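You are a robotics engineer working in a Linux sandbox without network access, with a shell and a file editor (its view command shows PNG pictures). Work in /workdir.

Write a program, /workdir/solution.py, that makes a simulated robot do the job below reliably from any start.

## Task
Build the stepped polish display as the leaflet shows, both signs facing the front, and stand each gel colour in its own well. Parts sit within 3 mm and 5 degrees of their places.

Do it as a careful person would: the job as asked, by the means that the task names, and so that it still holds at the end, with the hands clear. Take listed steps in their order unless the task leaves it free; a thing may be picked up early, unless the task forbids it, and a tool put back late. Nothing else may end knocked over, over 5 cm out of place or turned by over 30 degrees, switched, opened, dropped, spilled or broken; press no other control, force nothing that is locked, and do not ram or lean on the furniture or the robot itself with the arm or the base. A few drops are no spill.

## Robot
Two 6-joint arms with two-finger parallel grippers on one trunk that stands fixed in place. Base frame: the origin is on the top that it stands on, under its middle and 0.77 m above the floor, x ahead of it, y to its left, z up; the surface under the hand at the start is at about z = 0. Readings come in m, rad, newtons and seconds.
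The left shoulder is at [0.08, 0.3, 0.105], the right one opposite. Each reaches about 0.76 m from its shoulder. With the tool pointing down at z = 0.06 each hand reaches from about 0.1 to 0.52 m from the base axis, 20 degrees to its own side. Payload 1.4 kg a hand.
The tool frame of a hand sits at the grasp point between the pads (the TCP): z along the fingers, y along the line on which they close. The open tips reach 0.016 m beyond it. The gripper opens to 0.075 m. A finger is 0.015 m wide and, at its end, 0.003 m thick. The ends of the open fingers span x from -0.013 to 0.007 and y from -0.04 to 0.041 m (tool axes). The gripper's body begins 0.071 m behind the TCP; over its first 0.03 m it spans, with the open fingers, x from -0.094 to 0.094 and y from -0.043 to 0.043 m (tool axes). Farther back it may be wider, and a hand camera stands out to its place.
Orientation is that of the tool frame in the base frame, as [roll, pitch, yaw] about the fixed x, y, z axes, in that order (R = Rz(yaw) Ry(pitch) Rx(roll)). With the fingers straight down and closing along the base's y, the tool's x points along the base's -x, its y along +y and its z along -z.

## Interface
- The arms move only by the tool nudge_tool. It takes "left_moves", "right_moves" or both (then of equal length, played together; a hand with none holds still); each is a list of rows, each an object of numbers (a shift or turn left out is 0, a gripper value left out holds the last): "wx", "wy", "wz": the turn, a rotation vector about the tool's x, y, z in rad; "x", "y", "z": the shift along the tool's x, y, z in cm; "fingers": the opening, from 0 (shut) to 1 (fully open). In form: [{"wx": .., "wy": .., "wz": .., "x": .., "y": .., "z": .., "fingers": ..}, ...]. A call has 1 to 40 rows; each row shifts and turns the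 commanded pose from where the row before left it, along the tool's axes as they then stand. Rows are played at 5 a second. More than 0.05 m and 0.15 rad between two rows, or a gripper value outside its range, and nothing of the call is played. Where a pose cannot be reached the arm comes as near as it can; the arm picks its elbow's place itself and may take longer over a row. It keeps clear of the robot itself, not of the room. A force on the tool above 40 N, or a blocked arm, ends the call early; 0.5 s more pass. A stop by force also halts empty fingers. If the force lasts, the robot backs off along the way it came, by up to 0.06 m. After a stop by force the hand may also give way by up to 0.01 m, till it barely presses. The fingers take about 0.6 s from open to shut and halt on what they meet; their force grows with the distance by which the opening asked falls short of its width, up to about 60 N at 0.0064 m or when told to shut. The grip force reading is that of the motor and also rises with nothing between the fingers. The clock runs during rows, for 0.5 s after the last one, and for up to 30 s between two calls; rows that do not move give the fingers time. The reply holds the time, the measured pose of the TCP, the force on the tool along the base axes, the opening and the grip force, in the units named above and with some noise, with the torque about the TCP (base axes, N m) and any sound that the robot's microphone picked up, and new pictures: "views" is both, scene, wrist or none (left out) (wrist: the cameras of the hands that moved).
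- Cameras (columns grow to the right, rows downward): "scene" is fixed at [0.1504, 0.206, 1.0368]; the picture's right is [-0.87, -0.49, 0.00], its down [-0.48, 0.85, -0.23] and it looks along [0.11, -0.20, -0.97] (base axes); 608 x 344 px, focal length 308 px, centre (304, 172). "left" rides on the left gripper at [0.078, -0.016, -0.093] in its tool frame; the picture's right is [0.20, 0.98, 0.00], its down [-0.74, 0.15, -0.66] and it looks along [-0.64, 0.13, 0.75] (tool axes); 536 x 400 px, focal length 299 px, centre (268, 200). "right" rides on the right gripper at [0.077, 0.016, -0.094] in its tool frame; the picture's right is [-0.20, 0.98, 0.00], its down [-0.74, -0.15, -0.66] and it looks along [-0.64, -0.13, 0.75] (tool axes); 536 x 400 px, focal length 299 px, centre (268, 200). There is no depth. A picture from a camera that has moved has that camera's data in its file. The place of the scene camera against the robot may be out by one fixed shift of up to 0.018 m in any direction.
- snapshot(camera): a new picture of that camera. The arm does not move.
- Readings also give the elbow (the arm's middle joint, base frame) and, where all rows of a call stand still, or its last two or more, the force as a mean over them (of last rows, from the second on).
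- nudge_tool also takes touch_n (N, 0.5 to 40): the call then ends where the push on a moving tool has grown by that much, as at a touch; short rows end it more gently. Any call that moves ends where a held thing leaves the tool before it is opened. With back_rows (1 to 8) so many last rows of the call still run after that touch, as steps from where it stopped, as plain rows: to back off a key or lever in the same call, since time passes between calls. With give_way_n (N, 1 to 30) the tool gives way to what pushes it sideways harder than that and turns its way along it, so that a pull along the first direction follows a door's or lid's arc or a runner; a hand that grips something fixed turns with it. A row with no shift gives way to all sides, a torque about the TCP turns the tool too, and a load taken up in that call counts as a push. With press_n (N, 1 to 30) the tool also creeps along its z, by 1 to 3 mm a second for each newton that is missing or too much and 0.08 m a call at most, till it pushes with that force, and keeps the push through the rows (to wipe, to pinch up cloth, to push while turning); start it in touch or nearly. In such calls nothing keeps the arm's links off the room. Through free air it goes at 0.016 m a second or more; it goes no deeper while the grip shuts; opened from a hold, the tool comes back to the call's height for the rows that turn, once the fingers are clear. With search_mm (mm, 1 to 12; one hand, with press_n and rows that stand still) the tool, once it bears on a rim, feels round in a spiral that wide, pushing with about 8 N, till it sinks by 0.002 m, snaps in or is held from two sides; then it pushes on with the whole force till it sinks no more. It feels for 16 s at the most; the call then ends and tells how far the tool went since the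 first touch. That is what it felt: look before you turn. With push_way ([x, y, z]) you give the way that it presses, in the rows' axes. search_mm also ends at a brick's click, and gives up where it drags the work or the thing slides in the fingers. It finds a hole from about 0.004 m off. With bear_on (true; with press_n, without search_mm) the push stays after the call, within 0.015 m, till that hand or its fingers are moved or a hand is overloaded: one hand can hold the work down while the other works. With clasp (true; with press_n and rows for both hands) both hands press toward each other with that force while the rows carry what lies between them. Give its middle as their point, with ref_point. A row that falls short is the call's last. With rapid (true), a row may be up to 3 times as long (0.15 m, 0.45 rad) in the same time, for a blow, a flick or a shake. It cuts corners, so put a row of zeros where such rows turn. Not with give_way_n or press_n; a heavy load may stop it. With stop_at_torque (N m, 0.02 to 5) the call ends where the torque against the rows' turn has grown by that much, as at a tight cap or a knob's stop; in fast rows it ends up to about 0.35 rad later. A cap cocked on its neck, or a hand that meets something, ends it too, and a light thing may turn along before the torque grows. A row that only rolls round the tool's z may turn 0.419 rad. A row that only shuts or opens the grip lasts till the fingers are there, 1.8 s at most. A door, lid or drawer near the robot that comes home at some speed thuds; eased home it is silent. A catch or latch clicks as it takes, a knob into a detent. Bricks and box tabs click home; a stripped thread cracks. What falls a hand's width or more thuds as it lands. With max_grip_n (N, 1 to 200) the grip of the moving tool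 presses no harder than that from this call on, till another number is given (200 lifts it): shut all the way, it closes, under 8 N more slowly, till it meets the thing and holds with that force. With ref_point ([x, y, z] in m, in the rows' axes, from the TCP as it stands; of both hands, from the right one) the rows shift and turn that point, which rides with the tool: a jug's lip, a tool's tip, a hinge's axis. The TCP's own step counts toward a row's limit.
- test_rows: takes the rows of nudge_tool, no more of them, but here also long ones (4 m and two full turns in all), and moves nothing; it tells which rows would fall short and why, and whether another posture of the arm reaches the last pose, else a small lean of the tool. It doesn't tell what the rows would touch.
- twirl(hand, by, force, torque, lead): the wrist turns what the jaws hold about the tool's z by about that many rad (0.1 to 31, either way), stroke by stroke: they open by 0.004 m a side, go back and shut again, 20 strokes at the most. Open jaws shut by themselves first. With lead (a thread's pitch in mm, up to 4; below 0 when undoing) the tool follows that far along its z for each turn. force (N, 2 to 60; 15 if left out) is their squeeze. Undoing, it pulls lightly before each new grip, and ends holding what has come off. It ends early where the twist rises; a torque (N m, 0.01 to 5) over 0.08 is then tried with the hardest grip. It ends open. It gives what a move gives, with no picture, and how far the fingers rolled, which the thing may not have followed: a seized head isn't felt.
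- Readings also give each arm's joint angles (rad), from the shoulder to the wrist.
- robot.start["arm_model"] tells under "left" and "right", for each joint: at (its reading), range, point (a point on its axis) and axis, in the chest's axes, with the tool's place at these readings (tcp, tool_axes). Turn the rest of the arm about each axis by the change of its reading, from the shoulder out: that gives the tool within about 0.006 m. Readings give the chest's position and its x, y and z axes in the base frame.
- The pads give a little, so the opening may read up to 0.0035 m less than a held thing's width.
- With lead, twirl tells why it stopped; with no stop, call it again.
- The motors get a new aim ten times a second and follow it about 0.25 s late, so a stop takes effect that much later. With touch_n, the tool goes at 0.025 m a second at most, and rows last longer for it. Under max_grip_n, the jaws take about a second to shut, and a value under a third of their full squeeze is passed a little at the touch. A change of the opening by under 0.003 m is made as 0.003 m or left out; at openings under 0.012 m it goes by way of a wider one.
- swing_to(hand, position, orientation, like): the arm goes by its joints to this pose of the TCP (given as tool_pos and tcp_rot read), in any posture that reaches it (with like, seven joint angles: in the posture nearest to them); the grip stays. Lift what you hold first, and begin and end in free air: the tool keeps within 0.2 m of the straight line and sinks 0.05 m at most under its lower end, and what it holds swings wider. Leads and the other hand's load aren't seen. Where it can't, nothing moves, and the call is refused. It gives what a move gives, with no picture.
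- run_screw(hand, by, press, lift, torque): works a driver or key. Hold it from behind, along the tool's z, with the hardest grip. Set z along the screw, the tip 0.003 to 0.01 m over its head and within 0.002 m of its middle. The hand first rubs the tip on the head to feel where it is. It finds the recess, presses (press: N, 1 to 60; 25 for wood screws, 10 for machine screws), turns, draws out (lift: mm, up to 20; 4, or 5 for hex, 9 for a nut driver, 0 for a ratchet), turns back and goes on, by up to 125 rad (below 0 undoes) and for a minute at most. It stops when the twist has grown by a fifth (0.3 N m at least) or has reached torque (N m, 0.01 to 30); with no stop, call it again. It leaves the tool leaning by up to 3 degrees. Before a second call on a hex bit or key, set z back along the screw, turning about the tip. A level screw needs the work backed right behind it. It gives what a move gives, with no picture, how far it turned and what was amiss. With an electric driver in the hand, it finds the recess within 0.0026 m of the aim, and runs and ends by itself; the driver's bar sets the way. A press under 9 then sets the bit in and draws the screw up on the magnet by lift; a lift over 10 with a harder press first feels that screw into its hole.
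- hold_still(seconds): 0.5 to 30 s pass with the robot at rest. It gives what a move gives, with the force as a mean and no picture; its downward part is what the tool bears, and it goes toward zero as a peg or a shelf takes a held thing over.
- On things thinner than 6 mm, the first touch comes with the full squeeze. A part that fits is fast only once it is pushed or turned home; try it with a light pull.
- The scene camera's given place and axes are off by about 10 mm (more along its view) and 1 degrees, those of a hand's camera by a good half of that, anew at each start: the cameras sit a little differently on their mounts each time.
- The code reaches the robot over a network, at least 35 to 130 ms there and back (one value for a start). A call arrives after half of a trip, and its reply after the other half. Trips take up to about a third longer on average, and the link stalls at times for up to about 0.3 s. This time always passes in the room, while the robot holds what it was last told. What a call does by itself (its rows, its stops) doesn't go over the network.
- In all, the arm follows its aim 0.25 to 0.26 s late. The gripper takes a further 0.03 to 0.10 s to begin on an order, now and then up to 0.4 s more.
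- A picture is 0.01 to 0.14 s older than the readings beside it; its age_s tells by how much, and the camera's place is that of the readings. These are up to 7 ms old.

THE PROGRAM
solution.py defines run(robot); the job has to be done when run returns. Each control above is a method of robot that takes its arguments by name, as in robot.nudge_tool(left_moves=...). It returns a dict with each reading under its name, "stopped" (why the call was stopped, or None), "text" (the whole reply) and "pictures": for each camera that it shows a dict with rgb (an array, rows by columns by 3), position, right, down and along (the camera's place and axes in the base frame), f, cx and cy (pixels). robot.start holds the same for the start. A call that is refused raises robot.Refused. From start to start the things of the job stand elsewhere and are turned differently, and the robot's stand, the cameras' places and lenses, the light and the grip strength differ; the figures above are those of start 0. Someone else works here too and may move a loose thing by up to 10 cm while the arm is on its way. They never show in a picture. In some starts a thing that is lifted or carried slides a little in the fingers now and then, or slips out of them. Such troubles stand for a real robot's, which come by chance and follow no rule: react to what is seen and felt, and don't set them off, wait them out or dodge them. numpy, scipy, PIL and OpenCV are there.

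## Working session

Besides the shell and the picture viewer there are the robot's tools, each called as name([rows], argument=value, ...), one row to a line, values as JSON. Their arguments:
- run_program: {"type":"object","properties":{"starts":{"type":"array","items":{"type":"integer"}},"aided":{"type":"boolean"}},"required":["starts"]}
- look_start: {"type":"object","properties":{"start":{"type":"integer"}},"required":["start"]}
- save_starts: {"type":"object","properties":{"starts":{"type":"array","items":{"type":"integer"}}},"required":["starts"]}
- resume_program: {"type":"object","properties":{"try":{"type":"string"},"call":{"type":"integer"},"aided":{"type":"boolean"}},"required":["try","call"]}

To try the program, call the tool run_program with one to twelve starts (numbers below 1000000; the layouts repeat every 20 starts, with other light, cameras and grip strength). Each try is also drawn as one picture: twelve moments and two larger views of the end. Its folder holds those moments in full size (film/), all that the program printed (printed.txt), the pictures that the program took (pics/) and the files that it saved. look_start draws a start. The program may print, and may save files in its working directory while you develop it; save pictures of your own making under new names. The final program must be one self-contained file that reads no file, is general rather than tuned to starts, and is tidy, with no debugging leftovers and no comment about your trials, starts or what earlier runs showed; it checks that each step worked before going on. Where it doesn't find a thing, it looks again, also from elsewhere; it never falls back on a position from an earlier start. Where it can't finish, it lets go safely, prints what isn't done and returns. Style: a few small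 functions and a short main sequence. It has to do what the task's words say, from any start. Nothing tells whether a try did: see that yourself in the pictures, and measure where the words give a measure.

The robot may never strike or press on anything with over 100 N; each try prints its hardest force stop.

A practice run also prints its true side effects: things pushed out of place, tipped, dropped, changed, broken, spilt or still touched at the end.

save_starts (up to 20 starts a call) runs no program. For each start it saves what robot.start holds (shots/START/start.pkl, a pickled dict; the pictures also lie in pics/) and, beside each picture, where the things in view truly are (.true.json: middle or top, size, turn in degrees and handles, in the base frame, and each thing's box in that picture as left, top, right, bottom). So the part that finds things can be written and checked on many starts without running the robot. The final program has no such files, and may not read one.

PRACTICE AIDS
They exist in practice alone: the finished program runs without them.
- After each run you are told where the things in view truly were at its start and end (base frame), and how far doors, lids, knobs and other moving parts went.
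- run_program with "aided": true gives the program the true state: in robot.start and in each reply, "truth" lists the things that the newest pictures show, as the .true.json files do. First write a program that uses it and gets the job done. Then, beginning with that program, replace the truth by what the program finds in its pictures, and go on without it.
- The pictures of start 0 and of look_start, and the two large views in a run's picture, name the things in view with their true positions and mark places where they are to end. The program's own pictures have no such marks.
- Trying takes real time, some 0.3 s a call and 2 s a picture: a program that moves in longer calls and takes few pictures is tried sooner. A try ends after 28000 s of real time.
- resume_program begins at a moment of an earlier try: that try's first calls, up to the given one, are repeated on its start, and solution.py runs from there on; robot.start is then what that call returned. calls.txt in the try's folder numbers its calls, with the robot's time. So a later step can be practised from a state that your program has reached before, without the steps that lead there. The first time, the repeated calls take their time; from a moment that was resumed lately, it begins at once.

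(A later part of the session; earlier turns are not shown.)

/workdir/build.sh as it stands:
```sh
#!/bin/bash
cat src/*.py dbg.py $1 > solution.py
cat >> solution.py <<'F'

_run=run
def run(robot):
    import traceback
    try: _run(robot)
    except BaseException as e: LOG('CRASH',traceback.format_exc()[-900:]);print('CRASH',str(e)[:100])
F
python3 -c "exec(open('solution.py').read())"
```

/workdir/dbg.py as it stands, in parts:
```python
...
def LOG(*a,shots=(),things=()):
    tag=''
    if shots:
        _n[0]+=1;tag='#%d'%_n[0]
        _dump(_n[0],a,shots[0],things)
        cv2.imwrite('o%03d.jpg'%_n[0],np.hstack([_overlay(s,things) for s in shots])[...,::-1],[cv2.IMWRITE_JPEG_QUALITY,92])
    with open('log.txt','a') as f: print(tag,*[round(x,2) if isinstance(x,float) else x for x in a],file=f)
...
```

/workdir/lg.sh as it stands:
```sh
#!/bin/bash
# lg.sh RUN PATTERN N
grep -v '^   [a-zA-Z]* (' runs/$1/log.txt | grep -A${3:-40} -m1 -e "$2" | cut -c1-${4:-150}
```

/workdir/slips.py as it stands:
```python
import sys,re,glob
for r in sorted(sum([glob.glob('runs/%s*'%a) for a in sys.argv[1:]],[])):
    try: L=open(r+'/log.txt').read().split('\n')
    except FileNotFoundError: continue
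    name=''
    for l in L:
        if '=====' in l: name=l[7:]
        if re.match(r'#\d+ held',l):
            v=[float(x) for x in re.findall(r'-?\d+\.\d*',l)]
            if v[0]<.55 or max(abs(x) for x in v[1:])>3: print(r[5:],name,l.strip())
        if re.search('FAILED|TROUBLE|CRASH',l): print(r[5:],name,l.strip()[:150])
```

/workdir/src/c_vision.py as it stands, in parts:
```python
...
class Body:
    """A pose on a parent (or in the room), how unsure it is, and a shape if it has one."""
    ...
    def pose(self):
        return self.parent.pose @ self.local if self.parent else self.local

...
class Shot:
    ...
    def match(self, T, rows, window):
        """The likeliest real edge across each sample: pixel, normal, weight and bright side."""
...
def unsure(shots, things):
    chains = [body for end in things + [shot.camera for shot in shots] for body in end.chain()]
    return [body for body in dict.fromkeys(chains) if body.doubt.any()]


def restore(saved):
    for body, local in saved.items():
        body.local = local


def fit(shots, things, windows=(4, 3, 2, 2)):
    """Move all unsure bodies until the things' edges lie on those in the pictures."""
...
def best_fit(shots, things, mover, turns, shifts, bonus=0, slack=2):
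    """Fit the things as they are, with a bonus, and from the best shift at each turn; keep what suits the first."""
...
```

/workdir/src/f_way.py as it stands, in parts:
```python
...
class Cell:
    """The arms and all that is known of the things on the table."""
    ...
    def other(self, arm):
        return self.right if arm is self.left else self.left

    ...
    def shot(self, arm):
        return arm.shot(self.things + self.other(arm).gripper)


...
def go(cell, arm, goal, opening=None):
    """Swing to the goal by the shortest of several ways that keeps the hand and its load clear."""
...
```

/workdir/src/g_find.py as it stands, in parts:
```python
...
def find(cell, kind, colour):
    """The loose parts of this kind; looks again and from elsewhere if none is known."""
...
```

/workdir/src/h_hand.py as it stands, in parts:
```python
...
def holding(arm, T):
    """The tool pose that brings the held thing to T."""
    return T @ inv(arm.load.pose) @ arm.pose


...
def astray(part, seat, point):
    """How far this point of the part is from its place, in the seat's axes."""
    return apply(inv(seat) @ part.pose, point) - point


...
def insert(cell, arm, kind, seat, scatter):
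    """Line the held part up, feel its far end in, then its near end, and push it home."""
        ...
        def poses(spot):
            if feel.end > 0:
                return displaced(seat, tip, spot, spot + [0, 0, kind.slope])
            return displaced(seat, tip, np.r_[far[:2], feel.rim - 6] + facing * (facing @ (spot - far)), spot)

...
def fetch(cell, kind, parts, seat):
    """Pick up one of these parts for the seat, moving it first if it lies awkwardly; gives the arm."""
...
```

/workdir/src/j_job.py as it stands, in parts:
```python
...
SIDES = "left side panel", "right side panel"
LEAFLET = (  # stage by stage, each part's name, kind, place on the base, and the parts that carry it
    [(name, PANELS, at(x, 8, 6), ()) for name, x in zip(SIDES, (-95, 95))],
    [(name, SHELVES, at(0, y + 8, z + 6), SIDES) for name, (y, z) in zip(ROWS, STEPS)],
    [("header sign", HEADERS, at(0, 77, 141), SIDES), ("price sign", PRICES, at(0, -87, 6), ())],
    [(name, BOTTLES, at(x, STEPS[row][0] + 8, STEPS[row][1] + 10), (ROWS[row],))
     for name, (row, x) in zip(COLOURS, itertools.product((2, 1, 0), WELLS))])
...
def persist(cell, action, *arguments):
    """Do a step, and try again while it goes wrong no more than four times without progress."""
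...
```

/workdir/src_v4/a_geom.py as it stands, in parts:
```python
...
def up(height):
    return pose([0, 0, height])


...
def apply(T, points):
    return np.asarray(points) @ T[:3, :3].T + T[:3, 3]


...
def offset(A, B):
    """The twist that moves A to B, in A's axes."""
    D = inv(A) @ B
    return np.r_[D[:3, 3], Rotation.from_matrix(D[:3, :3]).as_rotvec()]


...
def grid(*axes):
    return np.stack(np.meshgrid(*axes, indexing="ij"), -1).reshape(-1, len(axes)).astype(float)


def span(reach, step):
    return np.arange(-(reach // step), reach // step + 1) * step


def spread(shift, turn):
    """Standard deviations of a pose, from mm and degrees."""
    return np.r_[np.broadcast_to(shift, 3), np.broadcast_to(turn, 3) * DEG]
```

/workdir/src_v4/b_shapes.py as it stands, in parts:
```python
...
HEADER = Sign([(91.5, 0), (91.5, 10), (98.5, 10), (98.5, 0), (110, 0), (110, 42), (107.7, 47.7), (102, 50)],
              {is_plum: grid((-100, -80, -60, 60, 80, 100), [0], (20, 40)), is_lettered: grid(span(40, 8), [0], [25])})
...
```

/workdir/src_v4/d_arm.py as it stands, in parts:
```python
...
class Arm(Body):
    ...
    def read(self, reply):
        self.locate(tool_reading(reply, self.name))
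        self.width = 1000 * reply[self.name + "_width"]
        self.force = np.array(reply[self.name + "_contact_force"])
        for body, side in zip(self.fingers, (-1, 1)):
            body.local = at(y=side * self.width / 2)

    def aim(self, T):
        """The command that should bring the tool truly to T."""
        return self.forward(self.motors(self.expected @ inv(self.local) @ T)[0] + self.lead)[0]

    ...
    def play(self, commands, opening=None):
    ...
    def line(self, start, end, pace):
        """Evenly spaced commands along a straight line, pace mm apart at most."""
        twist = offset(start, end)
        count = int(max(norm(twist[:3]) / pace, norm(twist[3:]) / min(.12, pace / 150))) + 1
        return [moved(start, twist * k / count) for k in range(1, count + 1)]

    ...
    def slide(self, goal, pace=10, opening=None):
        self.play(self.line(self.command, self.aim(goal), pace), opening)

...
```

View /workdir/v/a.jpg

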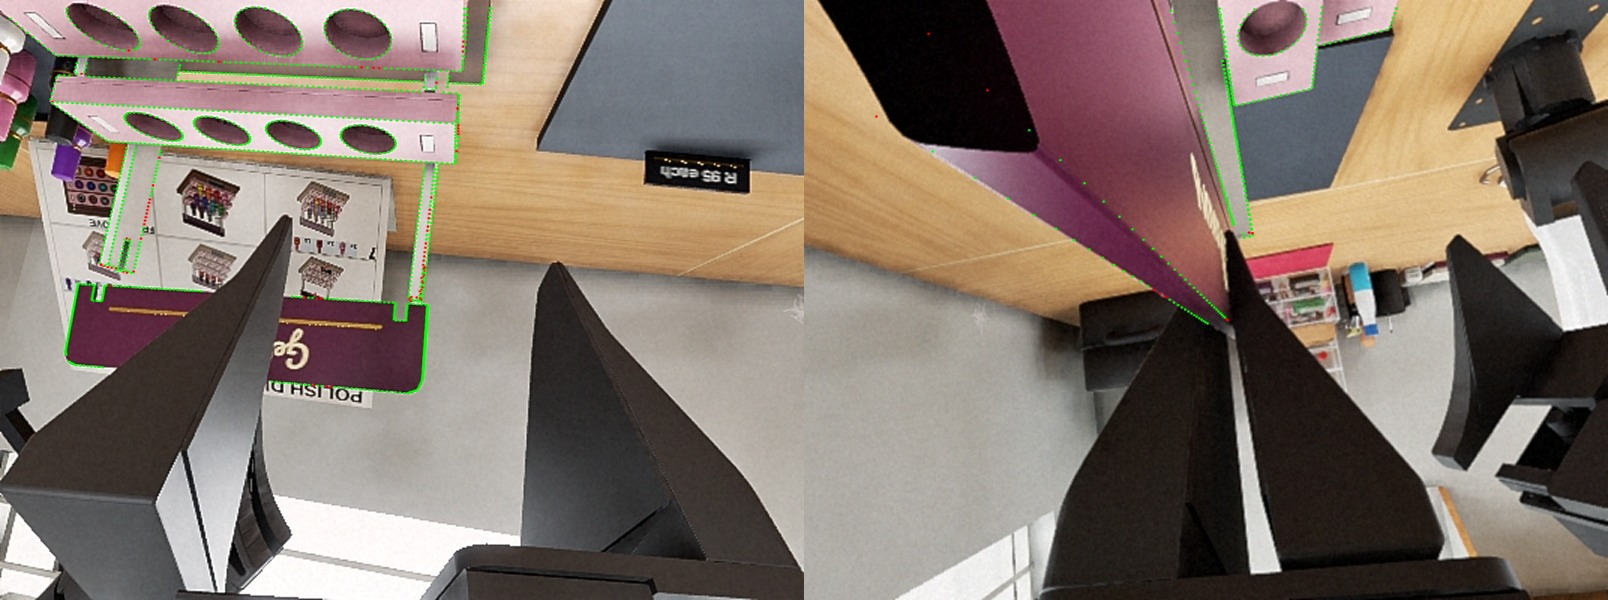

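```bash
cd /workdir && cat > ex15.py <<'E'

CELL=[]
def SEE(arm,seat,tag):
    cell=CELL[0];other=cell.other(arm);shot=cell.shot(other)
    shot.blockers=[b for b in shot.blockers if b is not arm.load]
    h=Body(arm.load.pose,spread((3,.2,3),(.3,2,.1)),HEADER);shot.blockers.append(h)
    saved={b:b.local for b in unsure([shot],cell.display)}
    rel=inv(cell.base.pose)@seat
    fit([shot],cell.display);best_fit([shot],[h]+cell.display,h,[np.zeros(3)],grid(span(9,1),[0],span(9,1)))
    s2=cell.base.pose@rel;tip=np.array([-95.,0,0])
    pan=[apply(cell.built[n].local,[0,69,155])[0] for n in SIDES]
    a=[astray(h,s2,tip),astray(h,s2,-tip)]
    restore(saved)
    LOG('      SEE',tag,'bel',astray(arm.load,seat,tip),astray(arm.load,seat,-tip)[2:],'seen',a[0][[0,2]],a[1][2:],'pan',np.array(pan)-[-95,95],h.support)
def peck(arm, seat, end, rim, spots, poses):
    bias = np.zeros(2)
    for k,spot in enumerate(spots):
        lifted, pressed = (arm.aim(holding(arm, poses(np.r_[spot + bias, rim + z]))) for z in (2.5, -4))
        arm.play(arm.line(arm.command, lifted, 4) + [lifted] + arm.line(lifted, pressed, 2.3))
        miss = astray(arm.load, seat, end)
        LOG('    peck', miss - [0, 0, rim], spot, arm.force)
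        if arm.load.shape is HEADER and k<3: SEE(arm,seat,'')
        if not -1.3 < miss[2] - rim < 3:
            return miss[2] < rim
        bias = np.clip(bias + .5 * (spot - miss[:2]), -2, 2)
    return False
def run(robot):
    cell = Cell(robot);CELL.append(cell)
    persist(cell, survey)
    for arm in cell.arms[::-1]:
        persist(cell, take_stock, arm)
    persist(cell, turn_base)
    for stage in LEAFLET[:2]: persist(cell, complete, stage)
    name,kind,home,carriers=LEAFLET[2][0]
    LOG('=====',name)
    seat=functools.partial(seat_of,cell,kind,home,carriers)
    arm=fetch(cell,kind,find(cell,kind,None),seat());part=arm.load
    above = pose(cell.base.pose[:3, :3] @ [0, -kind.shy, kind.depth + 20])
    go(cell, arm, holding(arm, above @ seat()))
    _settle=arm.settle
    def settle(*a):
        _settle(*a);LOG('  settled',offset(seat(),part.pose)/spread(1,1))
    arm.settle=settle
    for k in range(3):
        LOG('--- try',k)
        ok=insert(cell,arm,kind,seat,.42);SEE(arm,seat(),'end %s'%ok)
        arm.slide(up(kind.depth + 10 - astray(part, seat(), np.zeros(3))[2]) @ arm.pose, 4)
        arm.slide(holding(arm, above @ seat()), 4)
E
./build.sh ex15.py; ./lg.sh 037_start6 '===== left side' 75 140 | grep -v 'found\|chose\|reach\|held\|over\|down\|eased'
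```

```text
 ===== left side panel
 take 5.6 [-0.24 -0.12 -0.11  0.32 -0.   -0.08]
#15 align [ 5.07 -3.21 23.72 -0.4  -0.58  0.63] [0.9, 0.96]
#17 align [ 0.75 -3.74 19.34 -2.71 -0.15  0.21] [1.0, 0.94]
     peck [ 0.03 -2.91 -7.42] [-0. -3.] [-0.7  1.   2.7]
     peck [ 0.5   1.29 -4.24] [0.03 3.59] [-0.9  0.5  1.3]
   push [-0.53  0.65  1.69] [0.08 0.66 0.99] [-0.1  1.7  2.4]
   push [0.11 1.4  1.49] [0.59 1.41 0.29] [-0.5  0.2  3.8]
#18 free
   sits left side panel 0.93 135 10.28 [ 1.23 -0.56  0.78  0.52  3.26  0.6 ]  
#19 view [1.0, 0.97]
   sits left side panel 0.97 277 6.94 [-0.03  0.07  0.07 -0.02  2.62 -0.  ]  
#20 view [0.97, 0.85]
   sits left side panel 0.85 357 8.37 [ 0.1   0.09  0.11 -0.02  2.87 -0.06]  
#21 view [0.96, 0.94]
   sits left side panel 0.94 241 6.38 [-0.05  0.17  0.23 -0.05  2.83  0.01]  
 FAILED complete the left side panel does not sit in its place
#22 locate (255.0 33.5 0.0 y-90.4 t0.0) 0.84 439 0.84
 ===== left side panel
 take 5.6 [ 0.43  0.02  0.02 -0.04 -0.23  0.08]
#29 align [-2.25 -6.23 26.1  -0.92  0.43 -0.8 ] [1.0, 0.85]
#31 align [-1.68 -4.95 17.98 -3.59  0.22 -0.34] [1.0, 0.88]
     peck [ 1.1  -2.62 -2.27] [ 0. -3.] [-0.6 -0.2  0. ]
     peck [ 0.43  0.95 -4.59] [1.09 3.88] [ 0.3 -0.1 -0.1]
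   push [0.72 0.94 0.08] [ 0.35  0.94 -0.05] [-1.1 -0.5  1.7]
#32 free
   sits left side panel 0.92 171 13.73 [-0.69 -2.91  1.11  0.13  4.96 -0.09]  
#33 view [0.99, 0.31]
   sits left side panel 0.95 280 9.18 [-3.29 -1.01  1.09 -0.23  4.71  0.  ]  
#34 view [0.98, 0.19]
   sits left side panel 0.99 365 15.38 [ 2.4   6.53 -2.71  1.99  4.5  -0.14]  
#35 view [0.95, 0.95]
   sits left side panel 0.95 240 10.29 [-0.13  0.1   0.21 -0.06  4.58 -0.03]  
 FAILED complete the left side panel does not sit in its place
#36 locate (255.3 33.7 0.0 y-90.4 t0.0) 0.79 477 0.79
 ===== left side panel
 take 5.6 [-0.19 -0.26 -0.6   0.03 -0.19 -0.08]
#43 align [-2.07 -4.74 24.97 -0.8   0.6  -0.57] [1.0, 0.9]
```

run_program(starts=[9,1])

```text
start 9: the program ran to its end; ended at 1166 s after 847 calls; force stops 0; side effects: wj header is still touched; picture: runs/038_start9/film.png
truly, at the start (base frame, m): display base middle [0.333, 0.062, 0.008], turned 5.0 degrees; header sign middle [0.281, -0.471, 0.029], turned -170.0 degrees; price sign middle [0.439, 0.325, 0.022], turned -94.0 degrees; bottle shelf middle [0.235, 0.342, 0.02], turned -93.0 degrees; bottle shelf middle [0.317, 0.309, 0.02], turned 89.0 degrees; bottle shelf middle [0.38, 0.326, 0.02], turned -93.0 degrees; side panel middle [0.281, -0.42, 0.087], turned -80.0 degrees; side panel middle [0.273, -0.371, 0.087], turned -80.0 degrees; pink gel polish middle [0.354, -0.214, 0.04], turned -90.0 degrees; red gel polish middle [0.238, -0.272, 0.04], turned -90.0 degrees; orange gel polish middle [0.412, -0.156, 0.04], turned -90.0 degrees; yellow gel polish middle [0.296, -0.214, 0.04], turned -90.0 degrees; green gel polish middle [0.412, -0.272, 0.04], turned -90.0 degrees; teal gel polish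 middle [0.225, -0.153, 0.04], turned -152.0 degrees; blue gel polish middle [0.296, -0.272, 0.04], turned -90.0 degrees; purple gel polish middle [0.428, -0.224, 0.04], turned 80.0 degrees
truly, at the end (base frame, m): display base middle [0.253, 0.032, 0.008], turned -90.0 degrees; header sign middle [0.329, 0.03, 0.215], turned -90.0 degrees; price sign middle [0.439, 0.325, 0.022], turned -94.0 degrees; bottle shelf middle [0.205, 0.033, 0.034], turned 90.0 degrees; bottle shelf middle [0.251, 0.033, 0.059], turned -90.0 degrees; bottle shelf middle [0.297, 0.033, 0.084], turned 90.0 degrees; side panel middle [0.262, -0.063, 0.089], turned -90.0 degrees; side panel middle [0.261, 0.128, 0.089], turned -90.0 degrees; pink gel polish middle [0.354, -0.214, 0.04], turned -90.0 degrees; red gel polish middle [0.238, -0.272, 0.04], turned -90.0 degrees; orange gel polish middle [0.412, -0.156, 0.04], turned -90.0 degrees; green gel polish middle [0.412, -0.272, 0.04], turned -90.0 degrees; purple gel polish middle [0.428, -0.224, 0.04], turned 80.0 degrees; white gel polish middle [0.296, -0.156, 0.04], turned -90.0 degrees; black gel polish middle [0.354, -0.156, 0.04], turned -90.0 degrees; shelf board middle [0.329, 0.332, 0.006], turned -94.0 degrees

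start 1: the program ran to its end; ended at 572 s after 440 calls; force stops 0; side effects: wj header is still touched; picture: runs/038_start1/film.png
truly, at the start (base frame, m): display base middle [0.22, -0.035, 0.008], turned 84.0 degrees; header sign middle [0.239, -0.575, 0.029], turned -165.0 degrees; price sign middle [0.38, 0.257, 0.022], turned -89.0 degrees; bottle shelf middle [0.175, 0.255, 0.02], turned -88.0 degrees; bottle shelf middle [0.248, 0.253, 0.02], turned -90.0 degrees; bottle shelf middle [0.321, 0.252, 0.02], turned -88.0 degrees; side panel middle [0.233, -0.524, 0.087], turned -75.0 degrees; side panel middle [0.22, -0.476, 0.087], turned -75.0 degrees; pink gel polish middle [0.307, -0.307, 0.04], turned -88.0 degrees; red gel polish middle [0.193, -0.37, 0.04], turned -88.0 degrees; orange gel polish middle [0.363, -0.247, 0.04], turned -88.0 degrees; yellow gel polish middle [0.249, -0.31, 0.04], turned -88.0 degrees; green gel polish middle [0.36, -0.375, 0.04], turned -15.0 degrees; teal gel polish middle [0.189, -0.254, 0.04], turned -88.0 degrees; blue gel polish middle [0.251, -0.368, 0.04], turned -88.0 degrees; purple gel polish middle [0.365, -0.305, 0.04], turned -88.0 degrees
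truly, at the end (base frame, m): display base middle [0.253, -0.039, 0.008], turned -90.0 degrees; header sign middle [0.327, -0.04, 0.215], turned -90.0 degrees; price sign middle [0.38, 0.257, 0.022], turned -89.0 degrees; bottle shelf middle [0.204, -0.039, 0.034], turned -90.0 degrees; bottle shelf middle [0.251, -0.039, 0.059], turned -90.0 degrees; bottle shelf middle [0.296, -0.039, 0.084], turned -90.0 degrees; side panel middle [0.261, -0.134, 0.089], turned -90.0 degrees; side panel middle [0.261, 0.056, 0.089], turned -90.0 degrees; pink gel polish middle [0.307, -0.307, 0.04], turned -88.0 degrees; red gel polish middle [0.193, -0.37, 0.04], turned -88.0 degrees; orange gel polish middle [0.363, -0.247, 0.04], turned -88.0 degrees; yellow gel polish middle [0.249, -0.31, 0.04], turned -88.0 degrees; teal gel polish middle [0.189, -0.254, 0.04], turned -88.0 degrees; blue gel polish middle [0.251, -0.368, 0.04], turned -88.0 degrees; purple gel polish middle [0.365, -0.305, 0.04], turned -88.0 degrees; white gel polish middle [0.247, -0.252, 0.04], turned -88.0 degrees
```

```bash
cd /workdir && python3 slips.py 038 | cut -c1-130; for s in 9 1; do ./lg.sh 038_start$s '--- try 0' 200 140 | grep -v 'held\|watch' | awk '/peck/{n++; if(n>4) next} /SEE|align|push/{if($0!~/SEE  bel/)n=0} {print}' | sed 's/\] \[[^]]*\]$/]/' | head -62; done
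```

```text
038_start9 left side panel FAILED complete the left side panel does not sit in its place
038_start9 right side panel FAILED complete the right side panel does not sit in its place
038_start9 right side panel FAILED complete the right side panel does not sit in its place
038_start9 right side panel #57 held 0.69 134 [-3.73 -0.01 -1.19  0.04  1.28  0.21]
038_start9 right side panel FAILED complete the right side panel does not sit in its place
038_start9 back shelf FAILED complete it is not where it was
038_start9 header sign #115 held 0.95 111 [-0.   -0.13  4.95 -0.22  0.2   0.06]
 --- try 0
#118 align [ 1.27 -3.62 49.96 -1.26 -1.13  0.29]
   settled [ 7.77 -2.6  38.2  -0.35 -2.46  0.11]
#121 align [ 8.97 -3.85 37.41 -0.46 -2.56  0.35]
   settled [ 5.79 -0.42 36.71  0.15 -2.31 -0.02]
     peck [ 6.8   1.29 -5.15] [ 5.5  -0.03]
       SEE  bel [ 6.8   1.29 24.85] [31.79] seen [ 8.86 23.45] [31.05] pan [0.52 1.27] 0.99
     peck [ 7.41  0.38 -4.4 ] [6.8  1.29]
       SEE  bel [ 7.44  0.6  22.33] [25.59] seen [ 9.53 21.42] [24.99] pan [0.53 1.26] 0.98
     peck [1.66 0.48 1.08] [1.94 0.63]
       SEE  bel [ 1.65  0.48 11.08] [16.41] seen [ 4.65 10.71] [16.06] pan [-1.08 -0.32] 0.98
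     peck [1.41 1.37 1.37] [2.41 0.63]
       SEE  bel [ 1.41  1.37 11.37] [16.5] seen [ 3.8  10.49] [16.02] pan [-0.56  0.2 ] 0.98
       SEE  bel [ 0.23 -0.53 11.66] [16.59] seen [ 3.7 10.7] [15.76] pan [-0.76  0.21] 0.98
       SEE end False bel [ 1.44  0.4  11.05] [16.79] seen [ 4.09 10.42] [16.05] pan [-0.41  0.79] 0.97
 --- try 1
#124 align [ 1.21 -0.72 48.09  0.13 -0.19 -0.04]
   settled [ 5.3  -0.68 41.41  0.07 -2.04 -0.17]
#127 align [ 7.96 -0.51 40.89  0.06 -2.   -0.12]
   settled [ 5.3   0.39 36.69  0.02 -2.23  0.14]
     peck [ 5.26  0.2  -6.31] [ 5.5  -0.02]
       SEE  bel [ 5.26  0.2  23.69] [32.07] seen [ 7.63 22.92] [31.7] pan [0.1  1.48] 1.0
     peck [ 4.91  0.21 -4.45] [5.26 0.2 ]
       SEE  bel [ 4.94  0.97 22.74] [25.55] seen [ 6.46 21.46] [24.58] pan [0.1  1.39] 0.99
     peck [-1.1  -0.93  1.15] [-0.56  0.99]
       SEE  bel [-1.1  -0.93 11.15] [16.2] seen [ 1.4  10.64] [15.58] pan [-1.36 -0.09] 0.97
     peck [-1.1  -0.04  0.96] [-0.1   0.99]
       SEE  bel [-1.1  -0.04 10.96] [16.01] seen [ 1.2  10.47] [15.66] pan [-0.77  0.43] 0.97
       SEE  bel [-3.51 -0.45 11.45] [15.7] seen [-0.71 10.46] [14.84] pan [-2.46 -1.1 ] 0.97
       SEE  bel [-0.71  0.5   2.54] [5.31] seen [1.03 1.07] [4.35] pan [1.61 2.22] 0.98
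   push [-2.57  0.53  1.34] [-2.57  0.67  1.01]
   push [-3.09  0.33  1.25] [-3.09  0.47  0.9 ]
       SEE end True bel [-3.09  0.33  1.25] [0.9] seen [-0.83  0.22] [0.34] pan [-0.19  0.38] 0.99
 --- try 2
#130 align [ 1.07 -2.34 49.79  0.17 -0.1   0.02]
   settled [ 5.18 -0.97 40.11 -0.15 -1.98 -0.04]
#133 align [ 6.96 -1.17 39.13 -0.14 -2.03  0.09]
   settled [ 5.57  1.31 37.47  0.37 -2.34 -0.17]
     peck [ 5.44 -0.42 -5.91] [ 5.5  -0.02]
       SEE  bel [ 5.44 -0.42 24.09] [31.95] seen [ 8.31 23.32] [31.4] pan [0.45 1.15] 0.99
     peck [ 5.33 -0.41 -4.41] [ 5.44 -0.42]
       SEE  bel [ 5.36  0.07 22.2 ] [25.59] seen [ 7.53 21.09] [24.96] pan [0.44 1.18] 0.98
     peck [-1.37 -0.27  0.97] [-0.14  0.09]
       SEE  bel [-1.37 -0.27 10.97] [15.67] seen [ 1.35 10.67] [15.15] pan [-3.02 -2.12] 0.97
     peck [-0.8  -0.38  1.02] [0.32 0.09]
       SEE  bel [-0.8  -0.38 11.02] [16.07] seen [ 1.92 10.66] [15.48] pan [-1.12 -0.06] 0.96
       SEE  bel [-1.3  -0.38 11.01] [16.06] seen [ 1.59 10.61] [15.6] pan [-1.49 -0.37] 0.96
       SEE end False bel [-0.72  0.32 11.01] [15.88] seen [ 1.22 10.32] [15.07] pan [-1.18  0.42] 0.96
 --- try 0
#56 align [ 1.31  1.79 52.34  0.35 -0.65 -0.17]
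   settled [ 6.25 -0.65 38.92 -0.07 -2.35  0.05]
#59 align [ 7.99 -1.3  38.97 -0.02 -2.32  0.02]
   settled [ 6.   -0.7  36.19 -0.19 -2.32  0.02]
     peck [ 4.42  0.99 -3.26] [5.5  0.01]
       SEE  bel [ 4.42  0.99 26.74] [33.55] seen [ 6.68 26.88] [33.76] pan [0.47 0.77] 1.0
     peck [ 3.27  1.89 -4.89] [4.42 0.99]
       SEE  bel [ 3.28  2.23 23.11] [25.11] seen [ 4.43 23.24] [25.16] pan [0.51 0.78] 0.99
     peck [-3.76  2.19  0.02] [-2.22  2.22]
       SEE  bel [-3.76  2.19 10.02] [14.7] seen [-1.19  9.95] [14.58] pan [0.68 0.68] 0.97
     peck [-2.66  1.86 -1.57] [-1.76  2.22]
       SEE  bel [-2.66  1.86  8.43] [13.32] seen [-0.83  8.36] [13.32] pan [0.04 0.25] 0.94
       SEE  bel [-3.41  2.62  2.74] [5.71] seen [-1.62  2.24] [5.48] pan [-0.91 -0.83] 0.98
   push [-5.7   3.06  1.01] [-5.7   2.94  0.23]
       SEE end True bel [-5.7   3.06  1.01] [0.23] seen [-3.9   1.01] [0.06] pan [3.16 3.58] 0.98
 --- try 1
#62 align [-1.15 -2.03 51.27  0.62  0.18  0.29]
   settled [ 4.91  0.37 41.5   0.25 -1.89 -0.08]
#65 align [ 6.87 -0.55 41.77  0.34 -1.74  0.04]
   settled [ 5.31 -0.72 36.15 -0.18 -2.07  0.23]
     peck [ 4.72  0.4  -6.04] [ 5.5  -0.03]
       SEE  bel [ 4.72  0.4  23.96] [31.19] seen [ 6.97 23.99] [31.36] pan [0.4  0.68] 1.0
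     peck [ 5.43  0.9  -5.48] [4.72 0.4 ]
       SEE  bel [ 5.47  1.11 20.79] [24.52] seen [ 7.59 20.75] [24.57] pan [0.51 0.74] 0.97
     peck [-1.72  0.36  0.18] [-0.03  1.14]
       SEE  bel [-1.72  0.36 10.18] [15.05] seen [ 2.18 10.43] [15.03] pan [-0.87 -0.58] 0.98
     peck [-0.92  1.64  0.38] [0.43 1.13]
       SEE  bel [-0.92  1.64 10.38] [15.23] seen [ 1.73 10.37] [15.21] pan [-0.91 -0.55] 0.97
       SEE  bel [-1.95  1.18 10.24] [14.7] seen [ 1.44 10.42] [14.82] pan [-0.83 -0.36] 0.98
       SEE  bel [-5.05  2.07  0.71] [4.04] seen [-2.58  0.21] [3.72] pan [-1.78 -1.71] 0.97
   push [-8.11  1.88  0.44] [-8.11  2.93  0.38]
       SEE end True bel [-8.11  1.88  0.45] [0.38] seen [-4.99  0.75] [0.26] pan [2.3  2.54] 0.95
 --- try 2
#68 align [-1.55  2.09 48.01  0.07 -0.08 -0.32]
   settled [ 4.93  1.07 37.15 -0.28 -2.54 -0.08]
#71 align [ 7.65  0.58 37.85 -0.03 -2.48 -0.21]
   settled [ 6.53  1.03 35.73 -0.12 -2.32 -0.1 ]
     peck [ 5.02  0.96 -3.69] [ 5.5  -0.03]
       SEE  bel [ 5.02  0.96 26.31] [33.28] seen [ 6.93 26.61] [33.7] pan [0.46 1.02] 0.99
     peck [ 4.09  1.73 -4.1 ] [5.02 0.96]
       SEE  bel [ 4.11  2.06 23.09] [25.9] seen [ 5.35 23.14] [26.04] pan [0.61 0.94] 1.0
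     peck [-2.67  0.7  -1.91] [-1.39  2.1 ]
       SEE  bel [-2.67  0.7   8.09] [13.92] seen [0.13 7.65] [13.81] pan [0.79 0.81] 0.98
     peck [-3.43  1.59 -2.96] [-2.67  0.7 ]
       SEE  bel [-3.39  1.82  3.43] [7.05] seen [-1.82  2.75] [6.69] pan [-0.99 -0.94] 0.97
   push [-5.75  2.61  0.3 ] [-5.75  2.47  0.36]
       SEE end True bel [-5.75  2.61  0.29] [0.37] seen [-3.61  0.3 ] [0.21] pan [-2.93 -2.78] 0.98
```

```bash
cd /workdir && cat > pl.py <<'E'
import sys,re,glob
num=lambda l:[float(x) for x in re.findall(r'-?\d+\.\d*',l)]
for r in sorted(sum([glob.glob('runs/%s*'%a) for a in sys.argv[1:]],[])):
    try: L=open(r+'/log.txt').read().split('\n')
    except FileNotFoundError: continue
    name='';e=0
    for i,l in enumerate(L):
        if '=====' in l: name=l[7:];np_=0
        if 'panel' not in name: continue
        if ' align' in l: al=num(l)
        if 'push' in l: p=num(l);np_+=1
        if 'eased' in l: e=num(l)[0]
        if 'chose' in l: ch=l.split()[1][0]+l[l.rfind(' t'):-1]
        if re.match(r'#\d+ free',l):
            s=num(L[i+1]);print(r[5:],name[0],ch,'al %.1f'%al[4],'n',np_,'x %.1f %.1f y %.1f z %.1f %.1f F'%(p[0],p[3],p[1],p[2],p[5]),p[6:],'e',e,'LEAN %.1f'%s[-2],'*' if abs(s[-2])>1.5 else '')
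E
python3 pl.py 032 033 034 035 036 037 038 | cut -c1-120 > /tmp/pl.txt; wc -l /tmp/pl.txt; grep '\*' /tmp/pl.txt; echo; grep -v '\*' /tmp/pl.txt | tail -32
```

```text
77 /tmp/pl.txt
033_start1 l l t149.5 al 0.1 n 1 x 1.3 -0.3 y 0.8 z 0.8 1.0 F [-0.9, 0.2, 3.2] e 9.0 LEAN -3.1 *
033_start1 l l t149.5 al 0.3 n 1 x 0.5 -0.8 y 0.6 z 1.1 1.0 F [-0.7, -0.5, 1.3] e 9.0 LEAN 6.4 *
033_start1 r r t149.8 al -0.3 n 1 x -0.7 0.6 y 2.2 z 0.6 0.6 F [-0.9, -0.3, 0.7] e 9.0 LEAN 2.9 *
034_start6 l r t150.0 al -0.3 n 2 x -0.1 0.1 y 2.0 z 1.4 0.9 F [-1.6, 0.7, 2.2] e 6.8 LEAN 2.6 *
037_start1 r r t150.2 al -0.5 n 1 x -0.7 0.1 y 3.0 z 0.0 0.1 F [-0.8, -0.6, 2.5] e 7.0 LEAN -2.7 *
037_start6 l r t149.7 al -0.1 n 2 x 0.1 0.6 y 1.4 z 1.5 0.3 F [-0.5, 0.2, 3.8] e 7.1 LEAN 3.3 *
037_start6 l l t149.8 al 0.2 n 1 x 0.7 0.3 y 0.9 z 0.1 -0.1 F [-1.1, -0.5, 1.7] e 7.1 LEAN 5.0 *
037_start6 r r t149.9 al -0.3 n 2 x -0.5 0.9 y 0.7 z 0.9 0.9 F [-3.5, 0.6, 3.9] e 6.8 LEAN -2.8 *
037_start6 r r t149.4 al -0.3 n 2 x -0.9 0.7 y -0.1 z 1.3 0.7 F [-1.0, -0.8, 2.7] e 6.8 LEAN -2.3 *
037_start7 r r t150.3 al -0.4 n 1 x -0.4 0.5 y 3.0 z -0.6 -0.4 F [-0.2, 0.4, 0.9] e 7.0 LEAN -8.5 *
038_start9 l r t149.8 al -0.2 n 1 x -0.2 0.3 y 2.3 z 0.2 1.1 F [-1.8, -1.3, 0.4] e 7.1 LEAN 3.6 *
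038_start9 r r t149.7 al -0.3 n 1 x -1.3 0.2 y 2.6 z -0.7 0.6 F [-0.9, 0.4, 1.5] e 7.1 LEAN -3.0 *
038_start9 r r t151.0 al -0.2 n 1 x -1.3 -1.1 y 1.5 z -0.4 -0.6 F [0.4, 0.7, 0.6] e 7.1 LEAN -3.0 *
038_start9 r r t152.0 al -0.1 n 1 x -0.9 0.3 y 2.2 z -0.8 0.2 F [0.0, 0.5, 1.5] e 7.1 LEAN -2.8 *

033_start6 r r t149.3 al 0.0 n 1 x 0.1 0.8 y 1.2 z 1.1 0.7 F [-1.6, -0.1, 3.9] e 9.0 LEAN 0.1 
033_start6 r r t149.0 al -0.1 n 2 x -0.2 0.8 y 0.3 z 0.5 1.1 F [-1.2, 0.0, 2.8] e 9.0 LEAN 0.2 
033_start6 r r t149.2 al -0.1 n 2 x -0.4 0.9 y 0.4 z 0.7 0.4 F [-0.5, 0.3, 3.6] e 9.0 LEAN 0.2 
033_start6 r r t149.6 al -0.0 n 2 x 0.2 0.6 y 1.2 z 1.3 1.4 F [-2.2, -0.1, 4.6] e 9.0 LEAN 0.2 
033_start6 r r t149.6 al 0.0 n 1 x -0.2 0.5 y 0.7 z 1.0 0.9 F [-0.3, -0.8, 0.7] e 9.0 LEAN 0.2 
033_start6 r r t150.0 al -0.1 n 1 x -0.7 -0.3 y -0.3 z 0.7 1.0 F [-0.4, 0.5, 1.3] e 9.0 LEAN 0.1 
034_start0 l r t149.4 al 0.0 n 1 x -0.4 -0.4 y 0.9 z 0.3 0.3 F [-0.8, 1.0, -0.2] e 7.0 LEAN 0.1 
034_start0 r r t150.0 al -0.2 n 1 x -0.8 0.5 y 2.5 z -0.8 -0.6 F [0.7, -1.2, -0.7] e 7.0 LEAN 0.2 
034_start1 l r t150.2 al -0.2 n 1 x -0.9 -0.7 y 0.8 z 0.8 1.1 F [-0.2, 0.7, 0.5] e 7.0 LEAN 0.1 
034_start1 r r t150.0 al -0.2 n 2 x -0.1 0.8 y 3.7 z 0.9 1.4 F [-2.0, 0.3, 4.8] e 7.0 LEAN 0.1 
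034_start5 l r t149.2 al -0.3 n 2 x -0.6 -0.6 y 0.5 z 0.7 1.2 F [0.3, 1.9, 1.4] e 7.0 LEAN -0.1 
034_start5 r r t150.0 al -0.1 n 2 x 0.4 0.8 y 2.7 z 0.7 0.8 F [-2.6, -0.7, 3.2] e 7.0 LEAN 0.1 
034_start6 l l t150.2 al 0.1 n 1 x 1.3 0.1 y 0.1 z 0.1 0.8 F [0.1, 0.0, 2.3] e 7.1 LEAN 0.1 
034_start6 r r t150.5 al -0.0 n 1 x -0.5 0.3 y 0.8 z 1.0 1.1 F [-1.2, 1.0, 2.1] e 6.8 LEAN 0.1 
034_start7 l r t150.1 al -0.2 n 1 x -0.2 0.2 y 1.4 z 0.6 1.0 F [-0.5, -0.4, 1.0] e 7.0 LEAN 0.0 
034_start7 r r t150.4 al -0.3 n 1 x -0.6 0.1 y 3.3 z -0.6 -0.1 F [-1.3, -0.1, 1.3] e 7.0 LEAN 0.1 
037_start1 l r t150.1 al -0.2 n 3 x -1.2 -0.1 y 1.5 z 1.2 1.0 F [-1.4, -0.7, 2.6] e 7.0 LEAN -0.0 
037_start1 r r t149.7 al -0.3 n 2 x -1.9 -0.4 y 2.0 z 0.8 1.4 F [-1.9, -0.1, 2.8] e 6.7 LEAN 0.0 
037_start11 l r t150.1 al -0.1 n 1 x -1.1 -0.1 y 1.4 z 0.7 0.1 F [-0.9, 0.4, 2.3] e 7.0 LEAN -0.0 
037_start11 r r t149.6 al -0.3 n 1 x -1.3 -0.6 y 1.5 z -1.1 -0.5 F [1.4, 0.7, -0.9] e 7.0 LEAN 0.2 
037_start6 l l t149.9 al 0.1 n 1 x 0.7 0.3 y 0.9 z 0.3 0.9 F [-0.5, -0.8, 0.9] e 7.1 LEAN -0.1 
037_start6 r r t149.6 al 0.3 n 2 x -0.5 0.8 y 0.6 z 1.5 1.6 F [-2.4, -1.1, 2.5] e 6.8 LEAN 0.1 
037_start7 l r t149.8 al -0.3 n 1 x -0.6 -0.3 y 1.1 z 0.2 -0.5 F [0.5, 1.1, 0.5] e 7.0 LEAN -0.1 
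037_start7 r r t149.5 al -0.4 n 1 x -0.6 0.2 y 3.1 z -1.1 -0.4 F [0.5, -0.8, 1.5] e 6.7 LEAN 0.1 
037_start8 l r t149.5 al -0.1 n 1 x -0.9 -0.5 y 0.6 z -0.5 -0.2 F [-0.2, 1.2, -0.3] e 7.3 LEAN 0.1 
037_start8 r r t150.2 al -0.3 n 1 x -0.7 0.2 y 1.5 z -1.3 0.2 F [0.9, 0.3, 0.0] e 7.0 LEAN 0.2 
037_start9 l r t149.8 al -0.5 n 2 x -1.5 -1.1 y 0.8 z 0.3 1.7 F [-0.6, -1.0, -0.7] e 7.1 LEAN 0.0 
037_start9 r r t149.7 al -0.2 n 1 x -1.2 -0.0 y 2.0 z -0.3 0.4 F [-1.4, 1.0, 0.8] e 7.1 LEAN -0.0 
038_start1 l r t149.7 al -0.1 n 2 x -1.7 -0.3 y 1.0 z 0.8 1.4 F [-0.3, 0.8, 2.1] e 7.0 LEAN -0.1 
038_start1 r r t150.1 al -0.3 n 1 x -1.1 -0.2 y 2.7 z 0.8 1.1 F [-1.8, -0.1, 1.7] e 6.7 LEAN 0.0 
038_start9 l l t149.5 al 0.1 n 1 x 0.6 -0.7 y 0.5 z -0.1 0.7 F [-0.5, 0.4, 1.1] e 6.8 LEAN 0.1 
038_start9 r r t150.9 al -0.1 n 1 x -1.1 -0.6 y 1.5 z -0.6 0.5 F [0.5, -0.2, 0.2] e 7.1 LEAN 1.3 
```

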